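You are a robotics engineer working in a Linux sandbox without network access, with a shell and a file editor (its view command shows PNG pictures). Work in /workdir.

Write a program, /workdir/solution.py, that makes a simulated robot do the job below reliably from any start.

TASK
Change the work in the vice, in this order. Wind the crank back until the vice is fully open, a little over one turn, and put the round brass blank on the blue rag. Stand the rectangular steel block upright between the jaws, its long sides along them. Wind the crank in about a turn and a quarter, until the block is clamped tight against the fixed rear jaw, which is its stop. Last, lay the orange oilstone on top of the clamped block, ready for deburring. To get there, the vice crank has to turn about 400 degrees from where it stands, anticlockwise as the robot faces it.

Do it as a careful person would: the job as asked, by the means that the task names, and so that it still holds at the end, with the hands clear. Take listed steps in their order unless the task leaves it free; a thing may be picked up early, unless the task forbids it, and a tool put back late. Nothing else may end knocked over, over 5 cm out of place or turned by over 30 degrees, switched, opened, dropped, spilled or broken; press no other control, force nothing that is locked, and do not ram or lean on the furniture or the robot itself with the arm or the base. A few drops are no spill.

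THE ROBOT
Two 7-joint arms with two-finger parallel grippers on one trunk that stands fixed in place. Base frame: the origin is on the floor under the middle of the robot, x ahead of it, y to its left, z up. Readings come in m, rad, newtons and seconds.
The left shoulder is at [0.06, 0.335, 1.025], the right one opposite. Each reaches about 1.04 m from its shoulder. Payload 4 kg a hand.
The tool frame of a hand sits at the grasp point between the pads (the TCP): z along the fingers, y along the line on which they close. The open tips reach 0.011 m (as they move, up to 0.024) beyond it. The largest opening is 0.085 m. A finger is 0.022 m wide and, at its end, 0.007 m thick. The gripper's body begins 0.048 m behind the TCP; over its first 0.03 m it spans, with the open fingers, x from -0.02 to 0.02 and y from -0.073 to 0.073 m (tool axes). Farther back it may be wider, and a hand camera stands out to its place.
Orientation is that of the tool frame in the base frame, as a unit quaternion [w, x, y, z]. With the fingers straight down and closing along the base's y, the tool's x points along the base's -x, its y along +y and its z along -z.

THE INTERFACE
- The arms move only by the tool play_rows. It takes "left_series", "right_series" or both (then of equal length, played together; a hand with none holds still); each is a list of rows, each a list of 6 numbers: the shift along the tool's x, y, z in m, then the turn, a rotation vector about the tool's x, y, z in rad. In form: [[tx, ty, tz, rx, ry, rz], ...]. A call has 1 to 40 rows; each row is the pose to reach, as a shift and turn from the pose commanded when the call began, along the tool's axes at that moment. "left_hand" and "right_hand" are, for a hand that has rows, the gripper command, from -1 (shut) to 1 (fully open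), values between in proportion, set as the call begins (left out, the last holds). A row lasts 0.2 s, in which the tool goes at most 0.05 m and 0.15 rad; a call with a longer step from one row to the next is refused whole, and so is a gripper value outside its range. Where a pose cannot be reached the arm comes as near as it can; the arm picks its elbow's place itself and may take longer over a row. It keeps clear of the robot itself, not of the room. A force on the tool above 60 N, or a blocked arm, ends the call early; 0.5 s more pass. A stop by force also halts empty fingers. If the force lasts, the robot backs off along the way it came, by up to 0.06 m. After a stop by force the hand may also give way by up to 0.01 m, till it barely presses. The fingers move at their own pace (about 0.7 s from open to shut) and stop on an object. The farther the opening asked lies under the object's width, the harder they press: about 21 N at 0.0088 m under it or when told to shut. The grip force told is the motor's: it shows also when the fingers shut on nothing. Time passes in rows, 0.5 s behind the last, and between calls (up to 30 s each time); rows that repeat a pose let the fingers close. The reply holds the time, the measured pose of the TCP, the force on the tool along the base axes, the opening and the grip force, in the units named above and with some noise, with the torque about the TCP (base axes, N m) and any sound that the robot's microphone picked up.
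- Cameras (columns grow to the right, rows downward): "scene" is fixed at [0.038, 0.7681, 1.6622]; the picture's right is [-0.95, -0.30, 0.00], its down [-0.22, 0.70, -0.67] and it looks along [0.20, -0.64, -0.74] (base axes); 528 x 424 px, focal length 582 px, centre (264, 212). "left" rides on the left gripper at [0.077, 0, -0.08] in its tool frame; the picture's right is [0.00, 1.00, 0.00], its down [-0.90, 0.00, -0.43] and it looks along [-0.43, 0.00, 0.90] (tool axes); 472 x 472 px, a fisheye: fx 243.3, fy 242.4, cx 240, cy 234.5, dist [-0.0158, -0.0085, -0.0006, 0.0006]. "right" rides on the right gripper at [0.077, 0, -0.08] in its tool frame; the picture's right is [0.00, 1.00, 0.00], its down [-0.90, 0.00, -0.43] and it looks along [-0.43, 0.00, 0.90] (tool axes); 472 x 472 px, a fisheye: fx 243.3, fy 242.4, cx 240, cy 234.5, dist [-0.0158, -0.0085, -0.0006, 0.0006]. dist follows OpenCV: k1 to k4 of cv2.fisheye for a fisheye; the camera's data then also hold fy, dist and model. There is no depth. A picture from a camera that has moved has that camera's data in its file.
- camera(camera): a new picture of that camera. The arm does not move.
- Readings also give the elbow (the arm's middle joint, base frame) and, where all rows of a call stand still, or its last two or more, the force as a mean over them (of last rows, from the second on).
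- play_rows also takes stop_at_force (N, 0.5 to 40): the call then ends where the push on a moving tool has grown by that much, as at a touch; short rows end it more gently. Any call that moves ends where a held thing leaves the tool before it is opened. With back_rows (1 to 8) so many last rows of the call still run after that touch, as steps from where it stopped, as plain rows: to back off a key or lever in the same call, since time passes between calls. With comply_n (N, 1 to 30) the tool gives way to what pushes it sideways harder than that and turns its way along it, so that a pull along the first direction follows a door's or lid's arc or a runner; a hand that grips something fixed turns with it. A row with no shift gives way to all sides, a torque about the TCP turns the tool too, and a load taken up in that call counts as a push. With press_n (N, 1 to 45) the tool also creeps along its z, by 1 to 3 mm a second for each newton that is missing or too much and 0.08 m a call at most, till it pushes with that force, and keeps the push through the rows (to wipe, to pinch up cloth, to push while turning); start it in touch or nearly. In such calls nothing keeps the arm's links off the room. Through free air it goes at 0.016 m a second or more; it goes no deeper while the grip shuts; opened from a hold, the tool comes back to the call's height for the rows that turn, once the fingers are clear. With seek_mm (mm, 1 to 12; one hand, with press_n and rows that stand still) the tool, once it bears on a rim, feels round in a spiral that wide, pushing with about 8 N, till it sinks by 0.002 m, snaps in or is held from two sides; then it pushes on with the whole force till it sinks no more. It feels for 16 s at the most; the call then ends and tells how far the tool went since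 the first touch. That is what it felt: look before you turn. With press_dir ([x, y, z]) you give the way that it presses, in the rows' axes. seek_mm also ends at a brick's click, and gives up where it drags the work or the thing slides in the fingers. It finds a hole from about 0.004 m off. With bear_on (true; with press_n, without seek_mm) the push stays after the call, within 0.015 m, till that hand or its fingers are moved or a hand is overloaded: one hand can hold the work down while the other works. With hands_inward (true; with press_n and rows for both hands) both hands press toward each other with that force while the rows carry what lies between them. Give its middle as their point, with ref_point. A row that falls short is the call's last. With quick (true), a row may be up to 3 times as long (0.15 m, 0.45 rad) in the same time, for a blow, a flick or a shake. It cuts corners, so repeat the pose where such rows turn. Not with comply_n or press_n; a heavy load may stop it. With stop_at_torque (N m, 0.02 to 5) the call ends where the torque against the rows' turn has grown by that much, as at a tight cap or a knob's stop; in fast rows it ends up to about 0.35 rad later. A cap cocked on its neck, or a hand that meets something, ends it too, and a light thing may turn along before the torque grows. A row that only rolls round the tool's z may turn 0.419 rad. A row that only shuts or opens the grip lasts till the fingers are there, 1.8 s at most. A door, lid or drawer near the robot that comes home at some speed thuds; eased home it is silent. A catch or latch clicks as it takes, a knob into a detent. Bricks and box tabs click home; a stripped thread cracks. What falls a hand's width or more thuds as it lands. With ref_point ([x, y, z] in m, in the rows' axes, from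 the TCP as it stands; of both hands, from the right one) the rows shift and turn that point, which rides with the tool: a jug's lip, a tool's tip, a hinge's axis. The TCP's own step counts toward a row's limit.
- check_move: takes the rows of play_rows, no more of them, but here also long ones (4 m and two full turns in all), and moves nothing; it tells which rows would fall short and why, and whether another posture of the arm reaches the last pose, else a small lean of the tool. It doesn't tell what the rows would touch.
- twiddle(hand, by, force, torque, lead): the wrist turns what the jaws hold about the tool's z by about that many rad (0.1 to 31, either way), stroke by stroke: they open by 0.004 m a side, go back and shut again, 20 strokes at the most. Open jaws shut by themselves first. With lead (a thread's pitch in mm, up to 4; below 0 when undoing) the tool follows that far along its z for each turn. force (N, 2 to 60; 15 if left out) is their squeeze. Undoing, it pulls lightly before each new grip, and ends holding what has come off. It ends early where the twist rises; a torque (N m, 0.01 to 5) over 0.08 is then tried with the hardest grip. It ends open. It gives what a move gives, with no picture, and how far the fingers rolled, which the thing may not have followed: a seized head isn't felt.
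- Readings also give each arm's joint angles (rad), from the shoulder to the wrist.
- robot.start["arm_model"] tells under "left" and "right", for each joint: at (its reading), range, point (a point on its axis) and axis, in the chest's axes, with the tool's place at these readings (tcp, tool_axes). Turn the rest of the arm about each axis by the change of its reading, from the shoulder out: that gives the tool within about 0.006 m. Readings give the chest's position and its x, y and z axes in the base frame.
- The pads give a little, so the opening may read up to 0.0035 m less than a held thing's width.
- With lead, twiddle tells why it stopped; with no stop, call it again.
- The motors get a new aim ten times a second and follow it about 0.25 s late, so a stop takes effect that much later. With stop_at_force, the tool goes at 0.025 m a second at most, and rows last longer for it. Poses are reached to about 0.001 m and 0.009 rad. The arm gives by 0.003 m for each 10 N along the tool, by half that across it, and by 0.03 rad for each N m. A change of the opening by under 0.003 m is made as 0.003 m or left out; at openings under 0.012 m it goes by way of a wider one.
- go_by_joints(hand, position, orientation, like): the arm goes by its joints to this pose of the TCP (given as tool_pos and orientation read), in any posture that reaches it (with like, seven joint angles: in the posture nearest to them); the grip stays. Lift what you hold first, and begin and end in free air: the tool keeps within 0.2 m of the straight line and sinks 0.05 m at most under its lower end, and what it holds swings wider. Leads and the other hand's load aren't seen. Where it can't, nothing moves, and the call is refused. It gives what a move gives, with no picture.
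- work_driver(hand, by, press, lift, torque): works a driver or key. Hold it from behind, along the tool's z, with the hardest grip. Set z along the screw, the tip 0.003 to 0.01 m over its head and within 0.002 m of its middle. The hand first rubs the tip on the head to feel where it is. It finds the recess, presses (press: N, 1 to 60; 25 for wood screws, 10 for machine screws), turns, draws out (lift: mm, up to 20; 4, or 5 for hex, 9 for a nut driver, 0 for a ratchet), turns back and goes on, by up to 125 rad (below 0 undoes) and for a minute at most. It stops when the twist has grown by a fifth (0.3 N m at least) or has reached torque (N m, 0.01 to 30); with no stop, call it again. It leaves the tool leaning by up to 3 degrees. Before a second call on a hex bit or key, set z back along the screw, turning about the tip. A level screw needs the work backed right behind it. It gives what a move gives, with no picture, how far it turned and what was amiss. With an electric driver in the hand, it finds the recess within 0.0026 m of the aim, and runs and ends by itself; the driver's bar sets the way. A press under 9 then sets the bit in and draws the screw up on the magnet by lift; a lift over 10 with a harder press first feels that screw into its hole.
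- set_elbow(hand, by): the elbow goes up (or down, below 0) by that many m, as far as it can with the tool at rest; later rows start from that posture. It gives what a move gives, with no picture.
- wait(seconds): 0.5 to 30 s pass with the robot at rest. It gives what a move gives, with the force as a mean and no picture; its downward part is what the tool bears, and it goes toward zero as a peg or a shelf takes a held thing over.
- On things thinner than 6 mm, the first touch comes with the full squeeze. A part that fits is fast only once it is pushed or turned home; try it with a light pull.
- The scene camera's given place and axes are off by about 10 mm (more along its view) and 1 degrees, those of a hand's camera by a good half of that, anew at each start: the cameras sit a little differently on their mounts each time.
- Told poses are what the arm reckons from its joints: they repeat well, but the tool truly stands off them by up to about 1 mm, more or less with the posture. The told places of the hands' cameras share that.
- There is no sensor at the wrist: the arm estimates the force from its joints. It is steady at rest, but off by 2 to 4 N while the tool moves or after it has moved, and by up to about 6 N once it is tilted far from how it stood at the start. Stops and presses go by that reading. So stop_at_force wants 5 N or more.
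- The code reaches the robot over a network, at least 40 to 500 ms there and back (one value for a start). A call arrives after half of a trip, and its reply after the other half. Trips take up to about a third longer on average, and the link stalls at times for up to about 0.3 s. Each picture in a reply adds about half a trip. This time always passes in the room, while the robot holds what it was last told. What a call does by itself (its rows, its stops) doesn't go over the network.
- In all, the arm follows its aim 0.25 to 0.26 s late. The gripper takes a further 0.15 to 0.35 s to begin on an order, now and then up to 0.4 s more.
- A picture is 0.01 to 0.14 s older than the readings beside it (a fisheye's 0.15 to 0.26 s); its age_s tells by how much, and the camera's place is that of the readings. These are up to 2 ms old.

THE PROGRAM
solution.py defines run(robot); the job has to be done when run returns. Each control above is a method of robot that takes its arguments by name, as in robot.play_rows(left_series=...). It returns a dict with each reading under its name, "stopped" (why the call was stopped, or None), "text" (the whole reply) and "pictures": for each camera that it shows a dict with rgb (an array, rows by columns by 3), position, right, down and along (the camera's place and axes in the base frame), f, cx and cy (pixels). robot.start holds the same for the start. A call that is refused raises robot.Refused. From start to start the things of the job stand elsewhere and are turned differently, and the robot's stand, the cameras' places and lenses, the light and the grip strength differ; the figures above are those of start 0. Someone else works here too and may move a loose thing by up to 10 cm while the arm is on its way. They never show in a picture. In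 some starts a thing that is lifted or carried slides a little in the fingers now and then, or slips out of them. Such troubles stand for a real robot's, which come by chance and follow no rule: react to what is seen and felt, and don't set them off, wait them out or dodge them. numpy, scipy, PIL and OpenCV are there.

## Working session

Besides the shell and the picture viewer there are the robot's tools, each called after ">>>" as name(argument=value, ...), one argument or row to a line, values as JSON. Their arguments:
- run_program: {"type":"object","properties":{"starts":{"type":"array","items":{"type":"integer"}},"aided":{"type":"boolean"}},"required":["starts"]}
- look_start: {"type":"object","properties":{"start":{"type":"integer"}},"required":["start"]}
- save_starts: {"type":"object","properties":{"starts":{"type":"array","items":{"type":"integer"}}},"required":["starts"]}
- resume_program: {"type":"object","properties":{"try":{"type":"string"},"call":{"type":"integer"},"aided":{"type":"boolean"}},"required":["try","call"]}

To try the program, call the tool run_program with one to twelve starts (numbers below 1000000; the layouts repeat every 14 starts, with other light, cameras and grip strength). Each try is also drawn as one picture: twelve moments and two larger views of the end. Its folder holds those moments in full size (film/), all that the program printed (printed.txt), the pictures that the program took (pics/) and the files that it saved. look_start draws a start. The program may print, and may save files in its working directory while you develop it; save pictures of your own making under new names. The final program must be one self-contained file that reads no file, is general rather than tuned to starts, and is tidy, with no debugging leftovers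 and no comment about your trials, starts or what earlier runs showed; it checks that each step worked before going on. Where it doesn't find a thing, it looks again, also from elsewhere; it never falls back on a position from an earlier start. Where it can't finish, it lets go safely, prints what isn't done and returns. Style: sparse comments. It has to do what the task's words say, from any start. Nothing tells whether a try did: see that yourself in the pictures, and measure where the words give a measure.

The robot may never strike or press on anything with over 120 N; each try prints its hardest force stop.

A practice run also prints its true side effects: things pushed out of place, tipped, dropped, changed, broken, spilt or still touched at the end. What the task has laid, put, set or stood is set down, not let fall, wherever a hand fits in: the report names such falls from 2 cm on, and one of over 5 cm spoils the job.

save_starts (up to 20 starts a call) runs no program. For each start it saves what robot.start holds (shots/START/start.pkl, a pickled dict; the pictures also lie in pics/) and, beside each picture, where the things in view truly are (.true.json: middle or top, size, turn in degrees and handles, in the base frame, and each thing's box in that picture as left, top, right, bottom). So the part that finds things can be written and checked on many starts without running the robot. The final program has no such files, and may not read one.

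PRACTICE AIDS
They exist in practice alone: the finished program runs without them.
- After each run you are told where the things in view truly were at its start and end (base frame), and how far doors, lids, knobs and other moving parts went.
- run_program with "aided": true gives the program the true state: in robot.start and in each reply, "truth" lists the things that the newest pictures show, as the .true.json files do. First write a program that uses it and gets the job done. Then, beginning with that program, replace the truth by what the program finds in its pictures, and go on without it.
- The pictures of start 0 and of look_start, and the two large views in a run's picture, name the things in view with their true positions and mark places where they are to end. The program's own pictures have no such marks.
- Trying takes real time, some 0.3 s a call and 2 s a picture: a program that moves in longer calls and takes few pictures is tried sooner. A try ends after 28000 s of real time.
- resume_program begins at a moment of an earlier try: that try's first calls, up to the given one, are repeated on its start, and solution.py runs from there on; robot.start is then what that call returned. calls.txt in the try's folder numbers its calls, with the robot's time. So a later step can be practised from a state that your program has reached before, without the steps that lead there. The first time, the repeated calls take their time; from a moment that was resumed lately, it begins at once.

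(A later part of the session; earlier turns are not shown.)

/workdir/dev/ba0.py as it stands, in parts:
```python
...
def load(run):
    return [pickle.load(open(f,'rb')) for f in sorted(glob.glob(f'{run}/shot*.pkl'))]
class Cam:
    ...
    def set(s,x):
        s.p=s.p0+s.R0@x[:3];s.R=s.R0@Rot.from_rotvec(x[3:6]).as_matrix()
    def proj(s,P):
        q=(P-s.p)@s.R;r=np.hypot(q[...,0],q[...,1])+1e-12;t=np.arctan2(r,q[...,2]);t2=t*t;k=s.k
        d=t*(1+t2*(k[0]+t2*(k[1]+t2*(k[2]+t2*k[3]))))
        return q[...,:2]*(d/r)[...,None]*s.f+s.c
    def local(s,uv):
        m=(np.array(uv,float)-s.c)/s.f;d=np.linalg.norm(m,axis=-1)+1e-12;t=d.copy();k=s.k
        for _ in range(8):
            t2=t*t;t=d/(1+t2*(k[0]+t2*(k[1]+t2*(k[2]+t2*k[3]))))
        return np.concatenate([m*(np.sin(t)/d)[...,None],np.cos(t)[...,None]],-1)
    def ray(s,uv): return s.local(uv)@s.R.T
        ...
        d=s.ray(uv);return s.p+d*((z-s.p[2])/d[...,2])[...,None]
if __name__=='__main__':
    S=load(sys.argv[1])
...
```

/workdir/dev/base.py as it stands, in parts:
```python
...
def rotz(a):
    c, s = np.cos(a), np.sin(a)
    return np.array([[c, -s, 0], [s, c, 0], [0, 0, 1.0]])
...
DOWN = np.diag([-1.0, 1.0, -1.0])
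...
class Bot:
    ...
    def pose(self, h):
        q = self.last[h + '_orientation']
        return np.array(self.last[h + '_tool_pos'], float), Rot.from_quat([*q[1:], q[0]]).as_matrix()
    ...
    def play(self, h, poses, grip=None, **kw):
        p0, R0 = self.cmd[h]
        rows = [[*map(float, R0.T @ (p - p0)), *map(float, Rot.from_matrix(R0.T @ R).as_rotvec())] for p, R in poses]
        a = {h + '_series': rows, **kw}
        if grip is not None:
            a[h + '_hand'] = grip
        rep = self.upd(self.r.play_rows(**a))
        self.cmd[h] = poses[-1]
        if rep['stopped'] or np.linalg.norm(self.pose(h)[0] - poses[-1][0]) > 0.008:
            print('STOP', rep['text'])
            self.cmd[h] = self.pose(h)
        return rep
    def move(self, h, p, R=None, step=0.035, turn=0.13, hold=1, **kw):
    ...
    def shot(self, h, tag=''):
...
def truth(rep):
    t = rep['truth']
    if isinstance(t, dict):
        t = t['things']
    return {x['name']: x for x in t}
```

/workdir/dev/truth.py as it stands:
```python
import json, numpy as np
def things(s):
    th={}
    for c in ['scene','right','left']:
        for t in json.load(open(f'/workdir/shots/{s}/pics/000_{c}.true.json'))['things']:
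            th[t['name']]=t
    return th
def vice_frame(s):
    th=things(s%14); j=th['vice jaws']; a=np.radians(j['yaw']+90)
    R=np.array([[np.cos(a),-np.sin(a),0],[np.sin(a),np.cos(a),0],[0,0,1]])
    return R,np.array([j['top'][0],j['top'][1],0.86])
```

View /workdir/dev/s.png

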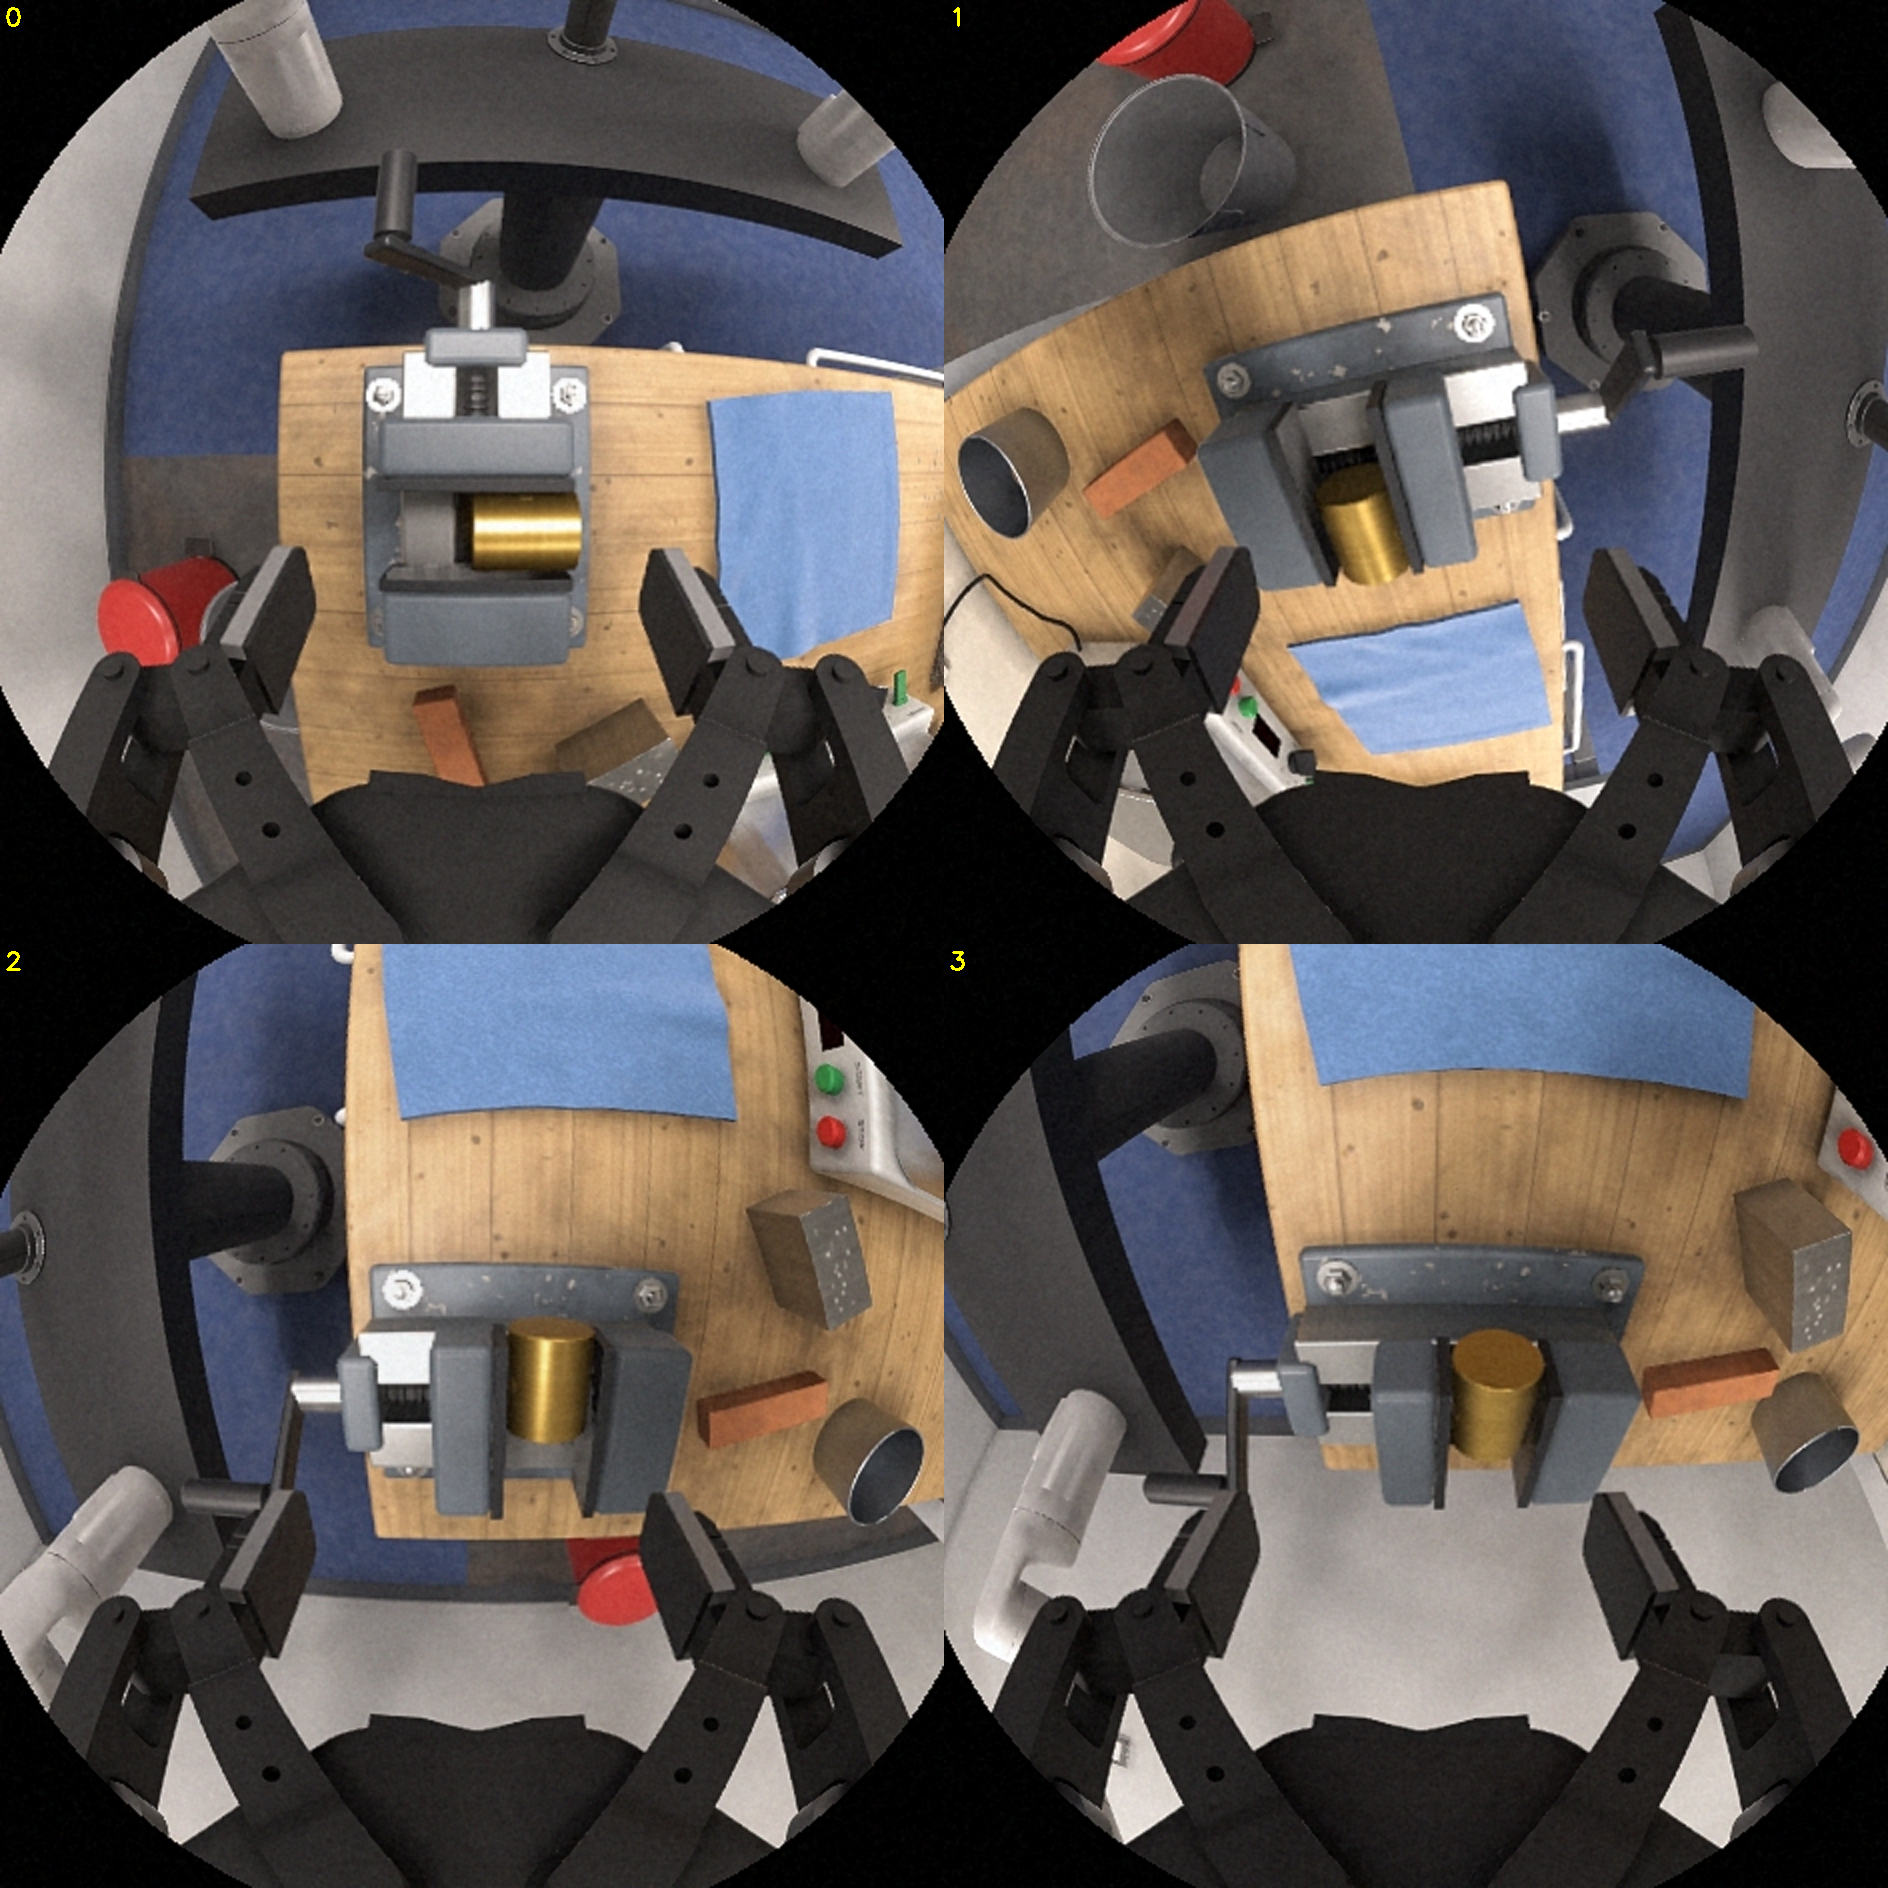

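```bash
cd /workdir && cat > dev/ba1.py <<'EOF'
from ba0 import *
S=load(sys.argv[1])
cams=[Cam(s['pic']) for s in S]
for s,c in zip(S,cams):
    p,R=s['pose'];print(np.round(c.p-p-R@np.array([0.077,0,-0.08]),4),np.round(p,3))
sift=cv2.SIFT_create(contrastThreshold=0.015,enable_precise_upscale=True)
F=[]
for c in cams:
    g=cv2.cvtColor(c.rgb,cv2.COLOR_RGB2GRAY);m=np.zeros_like(g);cv2.circle(m,(240,235),240,255,-1);m[370:]=0;m[265:,:165]=0;m[265:,310:]=0
    k,d=sift.detectAndCompute(g,m);F.append((np.array([x.pt for x in k]),d))
M=[];bf=cv2.BFMatcher()
for i in range(len(cams)):
    for j in range(i):
        if np.linalg.norm(cams[i].p-cams[j].p)<0.03: continue
        for a,b in bf.knnMatch(F[i][1],F[j][1],k=2):
            if a.distance<0.72*b.distance: M.append((i,j,*F[i][0][a.queryIdx],*F[j][0][a.trainIdx]))
M=np.array(M);I=M[:,0].astype(int);J=M[:,1].astype(int);print(len(M))
P_told=np.array([c.p0 for c in cams])
RT=np.array([[0,-0.903,-0.4297],[1,0,0],[0,-0.4297,0.903]])
P_tool=np.array([s['pose'][0]+c.R0@RT.T@np.array([0.077,0,-0.08]) for s,c in zip(S,cams)])
def res(x,keep,w):
    for c,a,b in zip(cams,P_told,P_tool):
        c.p0=a+(b-a)*(w if w is not None else x[8]);c.set(x)
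    P=np.array([c.p for c in cams]);R=np.array([c.R for c in cams]);i,j,m=I[keep],J[keep],M[keep]
    la=cams[0].local((m[:,2:4]+x[6]-cams[0].c)*(1+x[7])+cams[0].c);lb=cams[0].local((m[:,4:6]+x[6]-cams[0].c)*(1+x[7])+cams[0].c)
    a=np.einsum('nij,nj->ni',R[i],la);b=np.einsum('nij,nj->ni',R[j],lb);t=P[i]-P[j];t/=np.linalg.norm(t,axis=1)[:,None]
    n1=np.cross(t,a);n2=np.cross(t,b)
    return np.r_[243*np.sum(n1*b,1)/np.sqrt(np.sum(n1**2,1)+np.sum(n2**2,1)),x[6]*1,x[7]*50]
for w in [0,1,None]:
    x=np.zeros(9);keep=np.ones(len(M),bool)
    for fs in [3,1,0.5]:
        r=least_squares(res,x,args=(keep,w),loss='cauchy',f_scale=fs,x_scale=[0.01]*6+[1,.01,1]);x=r.x
        keep=abs(res(x,np.ones(len(M),bool),w)[:-2])<3
    print(w,np.round(x,5),np.median(abs(r.fun)),np.sum(abs(r.fun)<0.5),len(r.fun))
    # triangulate
    P=np.array([c.p for c in cams]);ok=abs(res(x,np.ones(len(M),bool),w)[:-2])<0.7
    Z=[]
    for m in M[ok]:
        ca,cb=cams[int(m[0])],cams[int(m[1])];a=ca.ray((m[2:4]+x[6]-ca.c)*(1+x[7])+ca.c);b=cb.ray((m[4:6]+x[6]-ca.c)*(1+x[7])+ca.c)
        if np.linalg.norm(np.cross(a,b))<0.25: continue
        t=np.linalg.lstsq(np.c_[a,-b],cb.p-ca.p,rcond=None)[0];Z.append(ca.p+a*t[0])
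    Z=np.array(Z);z=Z[:,2];print(len(z),np.median(z[abs(z-0.86)<0.005]),np.std(z[abs(z-0.86)<0.005]),np.sum(abs(z-0.86)<0.005))
    np.save(sys.argv[1]+f'/fix{w}.npy',x)
EOF
cd dev; python3 ba1.py ../runs/002_start4
```

```text
[ 0.0021 -0.0003  0.001 ] [ 0.441 -0.129  1.055]
[ 0.002  -0.0003  0.0008] [ 0.506 -0.129  1.054]
[ 0.0022 -0.0002  0.001 ] [ 0.467 -0.199  1.041]
[ 0.002  -0.0005  0.0011] [ 0.467 -0.06   1.041]
[ 0.002 -0.     0.001] [ 0.451 -0.151  1.054]
[0.002  0.0003 0.0015] [ 0.464 -0.157  1.054]
[0.0021 0.0002 0.0011] [ 0.464 -0.163  1.05 ]
[0.0021 0.0002 0.001 ] [ 0.463 -0.162  1.051]
[ 0.002  -0.0001  0.0012] [ 0.352 -0.112  1.028]
[0.0019 0.0002 0.0013] [ 0.352 -0.215  1.032]
[ 0.0018 -0.0003  0.001 ] [ 0.365 -0.116  1.028]
[ 0.002  -0.0001  0.0009] [ 0.37  -0.13   1.028]
[ 0.0019 -0.0002  0.0009] [ 0.451 -0.108  1.055]
[ 0.0017 -0.0001  0.0011] [ 0.472 -0.099  1.055]
[0.0015 0.0003 0.001 ] [ 0.472 -0.045  1.032]
[ 0.0021 -0.0003  0.0012] [ 0.352 -0.058  1.039]
[0.0019 0.0003 0.0007] [ 0.628 -0.113  1.084]
[ 0.0019 -0.0001  0.0008] [ 0.627 -0.116  1.082]
[ 0.002  -0.0001  0.0013] [ 0.626 -0.118  1.081]
[ 0.002  -0.0003  0.0006] [ 0.505 -0.029  1.182]
4845
0 [ 7.4000e-04  3.5600e-03 -2.3200e-03 -1.1100e-03  6.3400e-03 -2.2500e-03
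 -5.3642e-01 -2.7000e-04  0.0000e+00] 0.3419092549485866 1595 2523
907 0.8608775652751532 0.0015603831280861947 601
1 [ 5.5000e-04  3.7900e-03 -2.1600e-03 -1.4600e-03  7.0100e-03 -1.8100e-03
 -6.4058e-01 -6.0000e-05  0.0000e+00] 0.32619861730205335 1616 2522
908 0.859902542242555 0.0015756783327181324 618
None [ 5.8000e-04  3.7500e-03 -2.1600e-03 -1.4100e-03  6.9100e-03 -1.8700e-03
 -6.2475e-01 -5.0000e-05  8.5969e-01] 0.3275713101897778 1615 2522
910 0.8600433397945599 0.0015731624207224973 618
```

```bash
cd /workdir/dev && cat > geo.py <<'EOF'
from ba0 import *
from truth import *
RT=np.array([[0,-0.903,-0.4297],[1,0,0],[0,-0.4297,0.903]])
def cams_of(run,x):
    S=load(run);out=[]
    for s in S:
        c=Cam(s['pic']);c.p0=s['pose'][0]+c.R0@RT.T@np.array([0.077,0,-0.08]);c.c=c.c-x[6];c.set(x);out.append(c)
    return out
def ortho(c,Rv,o,z,ur,vr,res):
    U,V=np.meshgrid(np.arange(*ur,res),np.arange(*vr,res),indexing='ij')
    P=np.stack([U,V,np.full_like(U,z)],-1)@Rv.T+o
    uv=c.proj(P).astype(np.float32)
    return cv2.remap(c.rgb,uv[...,0],uv[...,1],cv2.INTER_CUBIC)
def grid(im,ur,vr,res,step=0.01):
    im=im.copy()
    for u in np.arange(np.ceil(ur[0]/step)*step,ur[1],step):
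        y=int(round((u-ur[0])/res));cv2.line(im,(0,y),(8,y),(255,255,0));cv2.putText(im,'%d'%round(u*1000),(9,y+4),0,0.35,(255,255,0))
        for v in np.arange(np.ceil(vr[0]/step)*step,vr[1],step):
            cv2.circle(im,(int(round((v-vr[0])/res)),y),1,(255,0,0),-1)
    for v in np.arange(np.ceil(vr[0]/step)*step,vr[1],step):
        x=int(round((v-vr[0])/res));cv2.putText(im,'%d'%round(v*1000),(x-8,12),0,0.35,(255,255,0))
    return im
if __name__=='__main__':
    cams=cams_of('../runs/002_start4',np.load('../runs/002_start4/fix1.npy'));Rv,o=vice_frame(4)
    ur=(-0.21,0.10);vr=(-0.08,0.08);res=0.0003
    ims=[]
    for z,ks in [(0.012,[2,3,5,13]),(0.045,[0,1,5,13]),(0.08,[0,1,2,3,5,13])]:
        ims.append(grid(np.mean([ortho(cams[k],Rv,o,z,ur,vr,res) for k in ks],0).astype(np.uint8),ur,vr,res))
    cv2.imwrite('s.png',np.hstack(ims)[...,::-1])
EOF
python3 geo.py
```

```text
(no output)
```

View /workdir/dev/s.png

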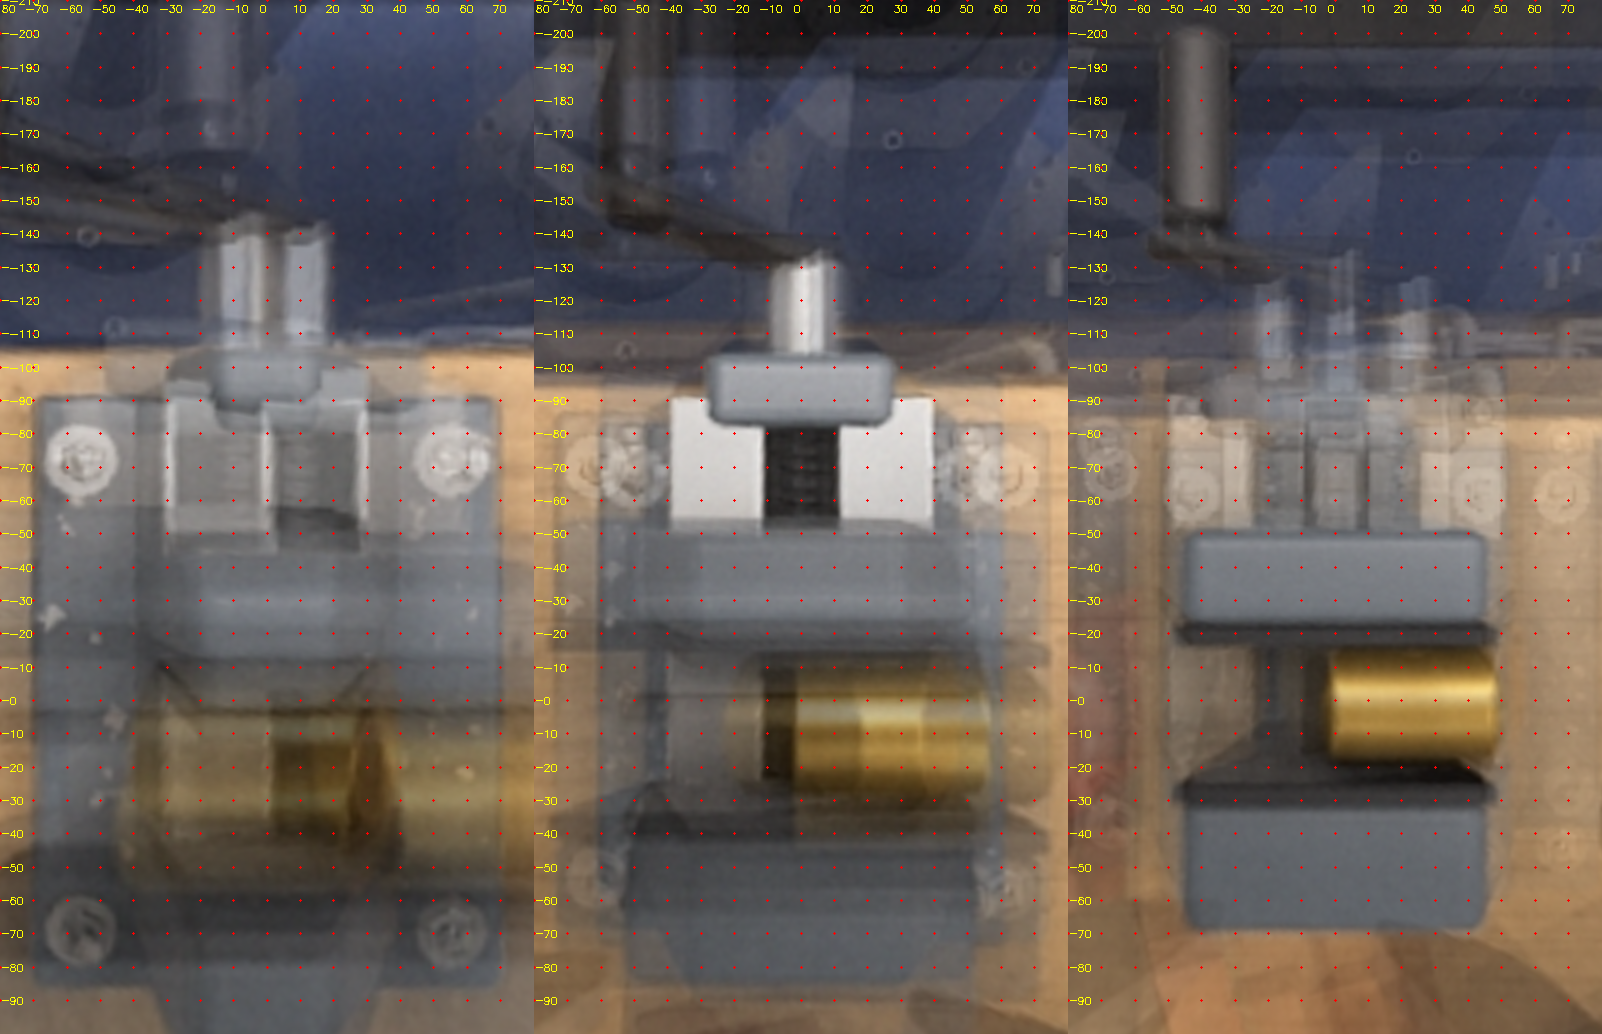

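```bash
cd /workdir && python3 -c "
import cv2,numpy as np
a=[cv2.imread(f'shots/{s}/pics/000_scene.png')[y:y+260,x:x+220] for s,x,y in [(4,20,0),(6,70,0),(7,90,0),(10,110,0),(2,130,0),(5,290,0)]]
a=[cv2.resize(i,None,fx=2.4,fy=2.4,interpolation=cv2.INTER_CUBIC) for i in a]
cv2.imwrite('dev/s.png',np.vstack([np.hstack(a[:3]),np.hstack(a[3:])]))"
```

```text
(no output)
```

View /workdir/dev/s.png

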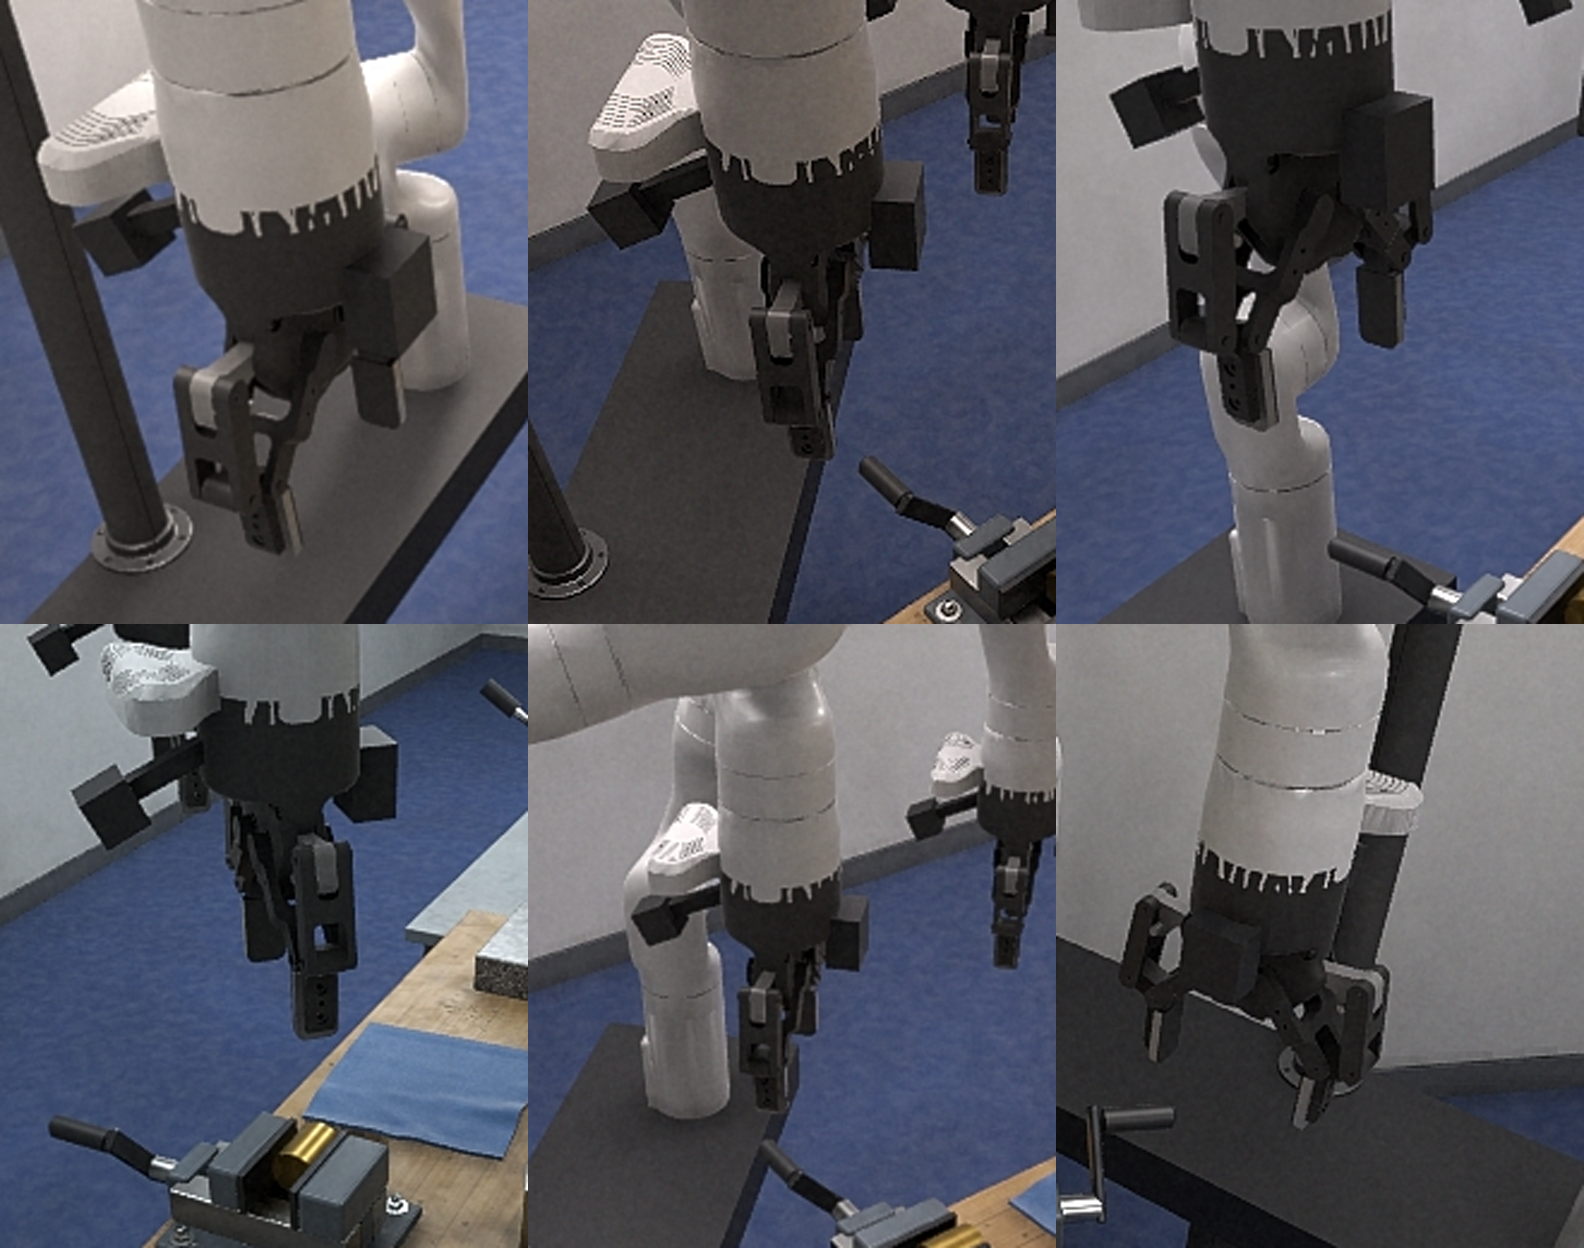

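```bash
cd /workdir && cat > dev/ex2.py <<'EOF'
def run(robot):
    b = Bot(robot)
    th = truth(robot.start)
    j = th['vice jaws']
    Rv = rotz(np.radians(j['yaw'] + 90)); o = np.array([*j['top'][:2], 0.86])
    b.move('left', [0.35, 0.25, 1.2])
    h = 'right'
    R = Rv @ DOWN
    def at(deg, up=0.004):
        a = np.radians(deg)
        return o + Rv @ np.array([-0.178, -0.066 * np.sin(a), 0.028 + 0.066 * np.cos(a) + up])
    def log(tag, rep):
        t = truth(rep)
        c = t.get('vice crank', {}); bl = t.get('short brass blank', {})
        F = Rv.T @ np.array(b.last[h + '_wrist_force']); p = Rv.T @ (b.pose(h)[0] - o)
        a = np.arctan2(-p[1], p[2] - 0.032)
        print(tag, 'crank', c.get('now'), 'tool %.1f r %.4f' % (np.degrees(a), np.hypot(p[1], p[2] - 0.032)), 'jaw', t.get('vice jaw', {}).get('now'), 'Fu %.1f Ft %.1f Fr %.1f' % (F[0], -F[1] * np.cos(a) - F[2] * np.sin(a), -F[1] * np.sin(a) + F[2] * np.cos(a)), b.last[h + '_wrist_torque'], b.last[h + '_finger_gap'], b.last[h + '_grip_force'], bl.get('centre'), rep['stopped'], [l for l in rep['text'].split('\n') if 'sound' in l or 'hear' in l])
    a = 399.6
    b.move(h, at(a, 0.08), R, grip=0.2)
    b.shot(h)
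    log('down', b.move(h, at(a), R, step=0.01, hold=2))
    b.shot(h)
    log('grip', b.play(h, [b.cmd[h]] * 6, grip=-1))
    b.shot(h)
    k = 0
    while a > -12:
        st = 20 if a > 30 else 4
        rep = b.play(h, [(at(a - st * i / 4), R) for i in (1, 2, 3, 4, 4, 4)])
        a -= st
        log('%.1f' % a, rep)
        k += 1
        if k % 4 == 0 and a > 30: b.shot(h); b.shot('scene')
        if rep['stopped'] or np.linalg.norm(b.last[h + '_wrist_force']) > 30: break
    b.shot(h)
    while a < 470:
        st = 30 if a < 380 else 4
        rep = b.play(h, [(at(a + st * i / 4), R) for i in (1, 2, 3, 4, 4, 4)])
        a += st
        log('%.1f' % a, rep)
        if rep['stopped'] or np.linalg.norm(b.last[h + '_wrist_force']) > 35: break
    b.shot(h)
    log('open', b.play(h, [b.cmd[h]] * 6, grip=0.2))
    log('up', b.move(h, b.cmd[h][0] + [0, 0, 0.1]))
    log('wait', robot.wait(seconds=5))
EOF
sed -i "s/print('STOP', rep\['text'\])/print('STOP', rep['stopped'], [l for l in rep['text'].split('\\\\n') if 'reach' in l])/" dev/base.py; grep STOP dev/base.py
cat dev/base.py dev/ex2.py > solution.py
```

```text
            print('STOP', rep['stopped'], [l for l in rep['text'].split('\n') if 'reach' in l])
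```

>>> run_program(
  starts=[4],
  aided=true,
)

```text
start 4: the program ran to its end; ended at 42 s after 27 calls; force stops 1, the hardest at 60 N; side effects: none; picture: runs/003_start4/film.png
truly, at the start (base frame, m): vice crank middle [0.392, -0.146, 0.907], turned to 399.6 degrees (shut 0.0, open 3312.0); short brass blank middle [0.505, -0.107, 0.925], turned 180.0 degrees; blue rag middle [0.516, 0.13, 0.863], its own corners [[0.409, 0.221, 0.863], [0.429, 0.023, 0.866], [0.625, 0.04, 0.864], [0.608, 0.236, 0.863]], 100% lying open; milled steel block middle [0.67, -0.035, 0.89], turned -60.0 degrees; vice jaws top [0.502, -0.13, 0.905], turned -90.0 degrees; oilstone middle [0.669, -0.145, 0.872], turned 15.0 degrees; vice jaw middle [0.467, -0.13, 0.922], slid to 0.0056 (shut -0.002, open 0.046); gauge lever middle [0.511, 0.376, 1.157], turned to 0.0 degrees (shut 0.0, open 70.0); gauge on button middle [0.532, 0.412, 1.093], slid to -0.0 (shut 0.0, open 0.004); gauge zero button middle [0.532, 0.448, 1.093], slid to -0.0 (shut 0.0, open 0.004); cleaner start button middle [0.672, 0.078, 0.902], slid to -0.0 (shut 0.0, open 0.004); cleaner stop button middle [0.672, 0.043, 0.902], slid to -0.0 (shut 0.0, open 0.004); gauge probe middle [0.565, 0.43, 1.055], slid to 0.0 (shut 0.0, open 0.105); cleaner timer middle [0.665, 0.188, 0.9], turned to -45.0 degrees (shut -45.0, open 45.0); cleaner power switch middle [0.667, 0.236, 0.898], turned to -22.0 degrees (shut -22.0, open 22.0); cleaner lid middle [0.784, 0.14, 1.031], turned to -0.0 degrees (shut 0.0, open 104.0)
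truly, at the end (base frame, m): vice crank middle [0.392, -0.121, 0.864], turned to 200.2 degrees (shut 0.0, open 3312.0); short brass blank middle [0.505, -0.107, 0.925], turned 180.0 degrees; blue rag middle [0.516, 0.13, 0.863], its own corners [[0.409, 0.221, 0.863], [0.429, 0.023, 0.866], [0.625, 0.04, 0.864], [0.608, 0.236, 0.863]], 100% lying open; milled steel block middle [0.67, -0.035, 0.89], turned -60.0 degrees; vice jaws top [0.502, -0.13, 0.905], turned -90.0 degrees; oilstone middle [0.669, -0.145, 0.872], turned 15.0 degrees; vice jaw middle [0.464, -0.13, 0.922], slid to 0.0028 (shut -0.002, open 0.046); gauge lever middle [0.511, 0.376, 1.157], turned to 0.0 degrees (shut 0.0, open 70.0); gauge on button middle [0.532, 0.412, 1.093], slid to -0.0 (shut 0.0, open 0.004); gauge zero button middle [0.532, 0.448, 1.093], slid to -0.0 (shut 0.0, open 0.004); gauge probe middle [0.565, 0.43, 1.055], slid to 0.0 (shut 0.0, open 0.105); cleaner stop button middle [0.672, 0.043, 0.902], slid to -0.0 (shut 0.0, open 0.004); height gauge middle [0.59, 0.43, 1.047], turned -90.0 degrees; cleaner start button middle [0.672, 0.078, 0.902], slid to -0.0 (shut 0.0, open 0.004); cleaner power switch middle [0.667, 0.236, 0.898], turned to -22.0 degrees (shut -22.0, open 22.0); cleaner timer middle [0.665, 0.188, 0.9], turned to -45.0 degrees (shut -45.0, open 45.0)
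truly, parts that move: vice crank turns from 0 (shut) to 3312 (open) degrees: 399.6 at the start, 197.7 to 399.6 on the way, 200.2 at the end; vice jaw slides from -2 (shut) to 46 (open) mm: 5.6 at the start, 2.7 to 5.6 on the way, 2.8 at the end; gauge lever turns from 0 (shut) to 70 (open) degrees: 0 at the start, 0 to 0 on the way, 0 at the end; gauge on button slides from 0 (shut) to 4 (open) mm: -0 at the start, -0 to -0 on the way, -0 at the end; gauge zero button slides from 0 (shut) to 4 (open) mm: -0 at the start, -0 to -0 on the way, -0 at the end; cleaner start button slides from 0 (shut) to 4 (open) mm: -0 at the start, -0 to -0 on the way, -0 at the end; cleaner stop button slides from 0 (shut) to 4 (open) mm: -0 at the start, -0 to -0 on the way, -0 at the end; gauge probe slides from 0 (shut) to 105 (open) mm: 0 at the start, 0 to 0 on the way, 0 at the end
down crank 399.6 tool 39.3 r 0.0657 jaw 0.0056 Fu -0.6 Ft -0.3 Fr -0.6 [-0.19, -0.13, 0.19] 0.0512 0.1 [0.505, -0.107, 0.925] None []
grip crank 399.6 tool 39.6 r 0.0666 jaw 0.0056 Fu -0.9 Ft 1.4 Fr 2.2 [-0.34, -0.18, -0.06] 0.0195 36.6 [0.505, -0.107, 0.925] None []
379.6 crank 385.4 tool 24.6 r 0.0680 jaw 0.0054 Fu 2.1 Ft 12.3 Fr 6.1 [-0.4, -0.03, 0.04] 0.0195 37.4 [0.505, -0.107, 0.925] None []
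359.6 crank 363.4 tool 3.5 r 0.0683 jaw 0.005 Fu 0.2 Ft 12.9 Fr 6.1 [-0.29, -0.18, 0.14] 0.0195 36.8 [0.505, -0.107, 0.925] None []
339.6 crank 344.2 tool -15.7 r 0.0658 jaw 0.0048 Fu -1.1 Ft 12.8 Fr 1.8 [-0.5, -0.26, 0.14] 0.0192 36.9 [0.505, -0.107, 0.925] None []
319.6 crank 324.1 tool -36.6 r 0.0645 jaw 0.0045 Fu 0.2 Ft 12.5 Fr -3.0 [-0.23, -0.01, 0.3] 0.0192 36.8 [0.505, -0.107, 0.925] None []
299.6 crank 304.3 tool -58.3 r 0.0640 jaw 0.0042 Fu 0.9 Ft 6.7 Fr -5.5 [-0.23, -0.06, 0.32] 0.0192 37.0 [0.505, -0.107, 0.925] None []
279.6 crank 287.1 tool -78.4 r 0.0641 jaw 0.004 Fu -0.3 Ft 6.8 Fr -5.8 [-0.18, 0.1, 0.29] 0.0192 36.6 [0.505, -0.107, 0.925] None []
259.6 crank 270.8 tool -96.8 r 0.0662 jaw 0.0038 Fu -1.8 Ft 6.0 Fr -2.6 [-0.41, -0.26, 0.18] 0.0192 37.1 [0.505, -0.107, 0.925] None []
239.6 crank 254.0 tool -115.2 r 0.0696 jaw 0.0035 Fu -0.8 Ft 7.3 Fr 4.2 [-0.32, 0.18, 0.11] 0.0205 35.3 [0.505, -0.107, 0.925] None []
STOP None []
219.6 crank 236.7 tool -132.8 r 0.0747 jaw 0.0033 Fu -2.6 Ft 8.9 Fr 19.7 [-0.45, -0.34, -0.06] 0.0211 34.3 [0.505, -0.107, 0.925] None []
STOP None []
199.6 crank 197.7 tool -165.0 r 0.0763 jaw 0.0027 Fu 4.3 Ft 12.0 Fr 37.5 [-0.62, -0.15, -0.11] 0.0192 36.6 [0.505, -0.107, 0.925] None []
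STOP stopped in row 3 (right hand): the force on the tool passed its limit at 60 N (the readings are from after the stop); the commanded pose is now the measured one []
229.6 crank 200.2 tool -160.9 r 0.0688 jaw 0.0028 Fu 2.7 Ft -1.3 Fr 0.8 [0.03, 0.45, 0.15] 0.0195 37.2 [0.505, -0.107, 0.925] stopped in row 3 (right hand): the force on the tool passed its limit at 60 N (the readings are from after the stop); the commanded pose is now the measured one []
open crank 200.2 tool -160.8 r 0.0688 jaw 0.0028 Fu 1.5 Ft -0.9 Fr 1.4 [0.04, 0.12, -0.01] 0.0512 0.1 [0.505, -0.107, 0.925] None []
up crank 200.2 tool -33.0 r 0.0426 jaw 0.0028 Fu 0.8 Ft 0.0 Fr -0.9 [-0.05, 0.1, 0.0] 0.0512 0.0 [0.505, -0.107, 0.925] None []
wait crank 200.2 tool -33.0 r 0.0426 jaw 0.0028 Fu 0.8 Ft 0.0 Fr -0.9 [-0.05, 0.1, 0.0] 0.0512 0.0 [0.505, -0.107, 0.925] None []
```

```bash
cd /workdir && ls runs/003_start4/pics/*.png; python3 - <<'EOF'
import cv2,glob,numpy as np
f=sorted(glob.glob('runs/003_start4/pics/*.png'))[3:]
ims=[cv2.resize(cv2.imread(x),(500,472)) for x in f]
ims=[np.clip((i/255.)**0.7*255,0,255).astype(np.uint8) for i in ims]
while len(ims)%3: ims.append(ims[0]*0)
cv2.imwrite('dev/s.png',np.vstack([np.hstack(ims[i:i+3]) for i in range(0,len(ims),3)]))
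EOF
```

```text
runs/003_start4/pics/000_left.png
runs/003_start4/pics/000_right.png
runs/003_start4/pics/000_scene.png
runs/003_start4/pics/003_right.png
runs/003_start4/pics/006_right.png
runs/003_start4/pics/008_right.png
runs/003_start4/pics/015_right.png
runs/003_start4/pics/016_scene.png
runs/003_start4/pics/022_right.png
runs/003_start4/pics/023_scene.png
runs/003_start4/pics/026_right.png
runs/003_start4/pics/029_right.png
```

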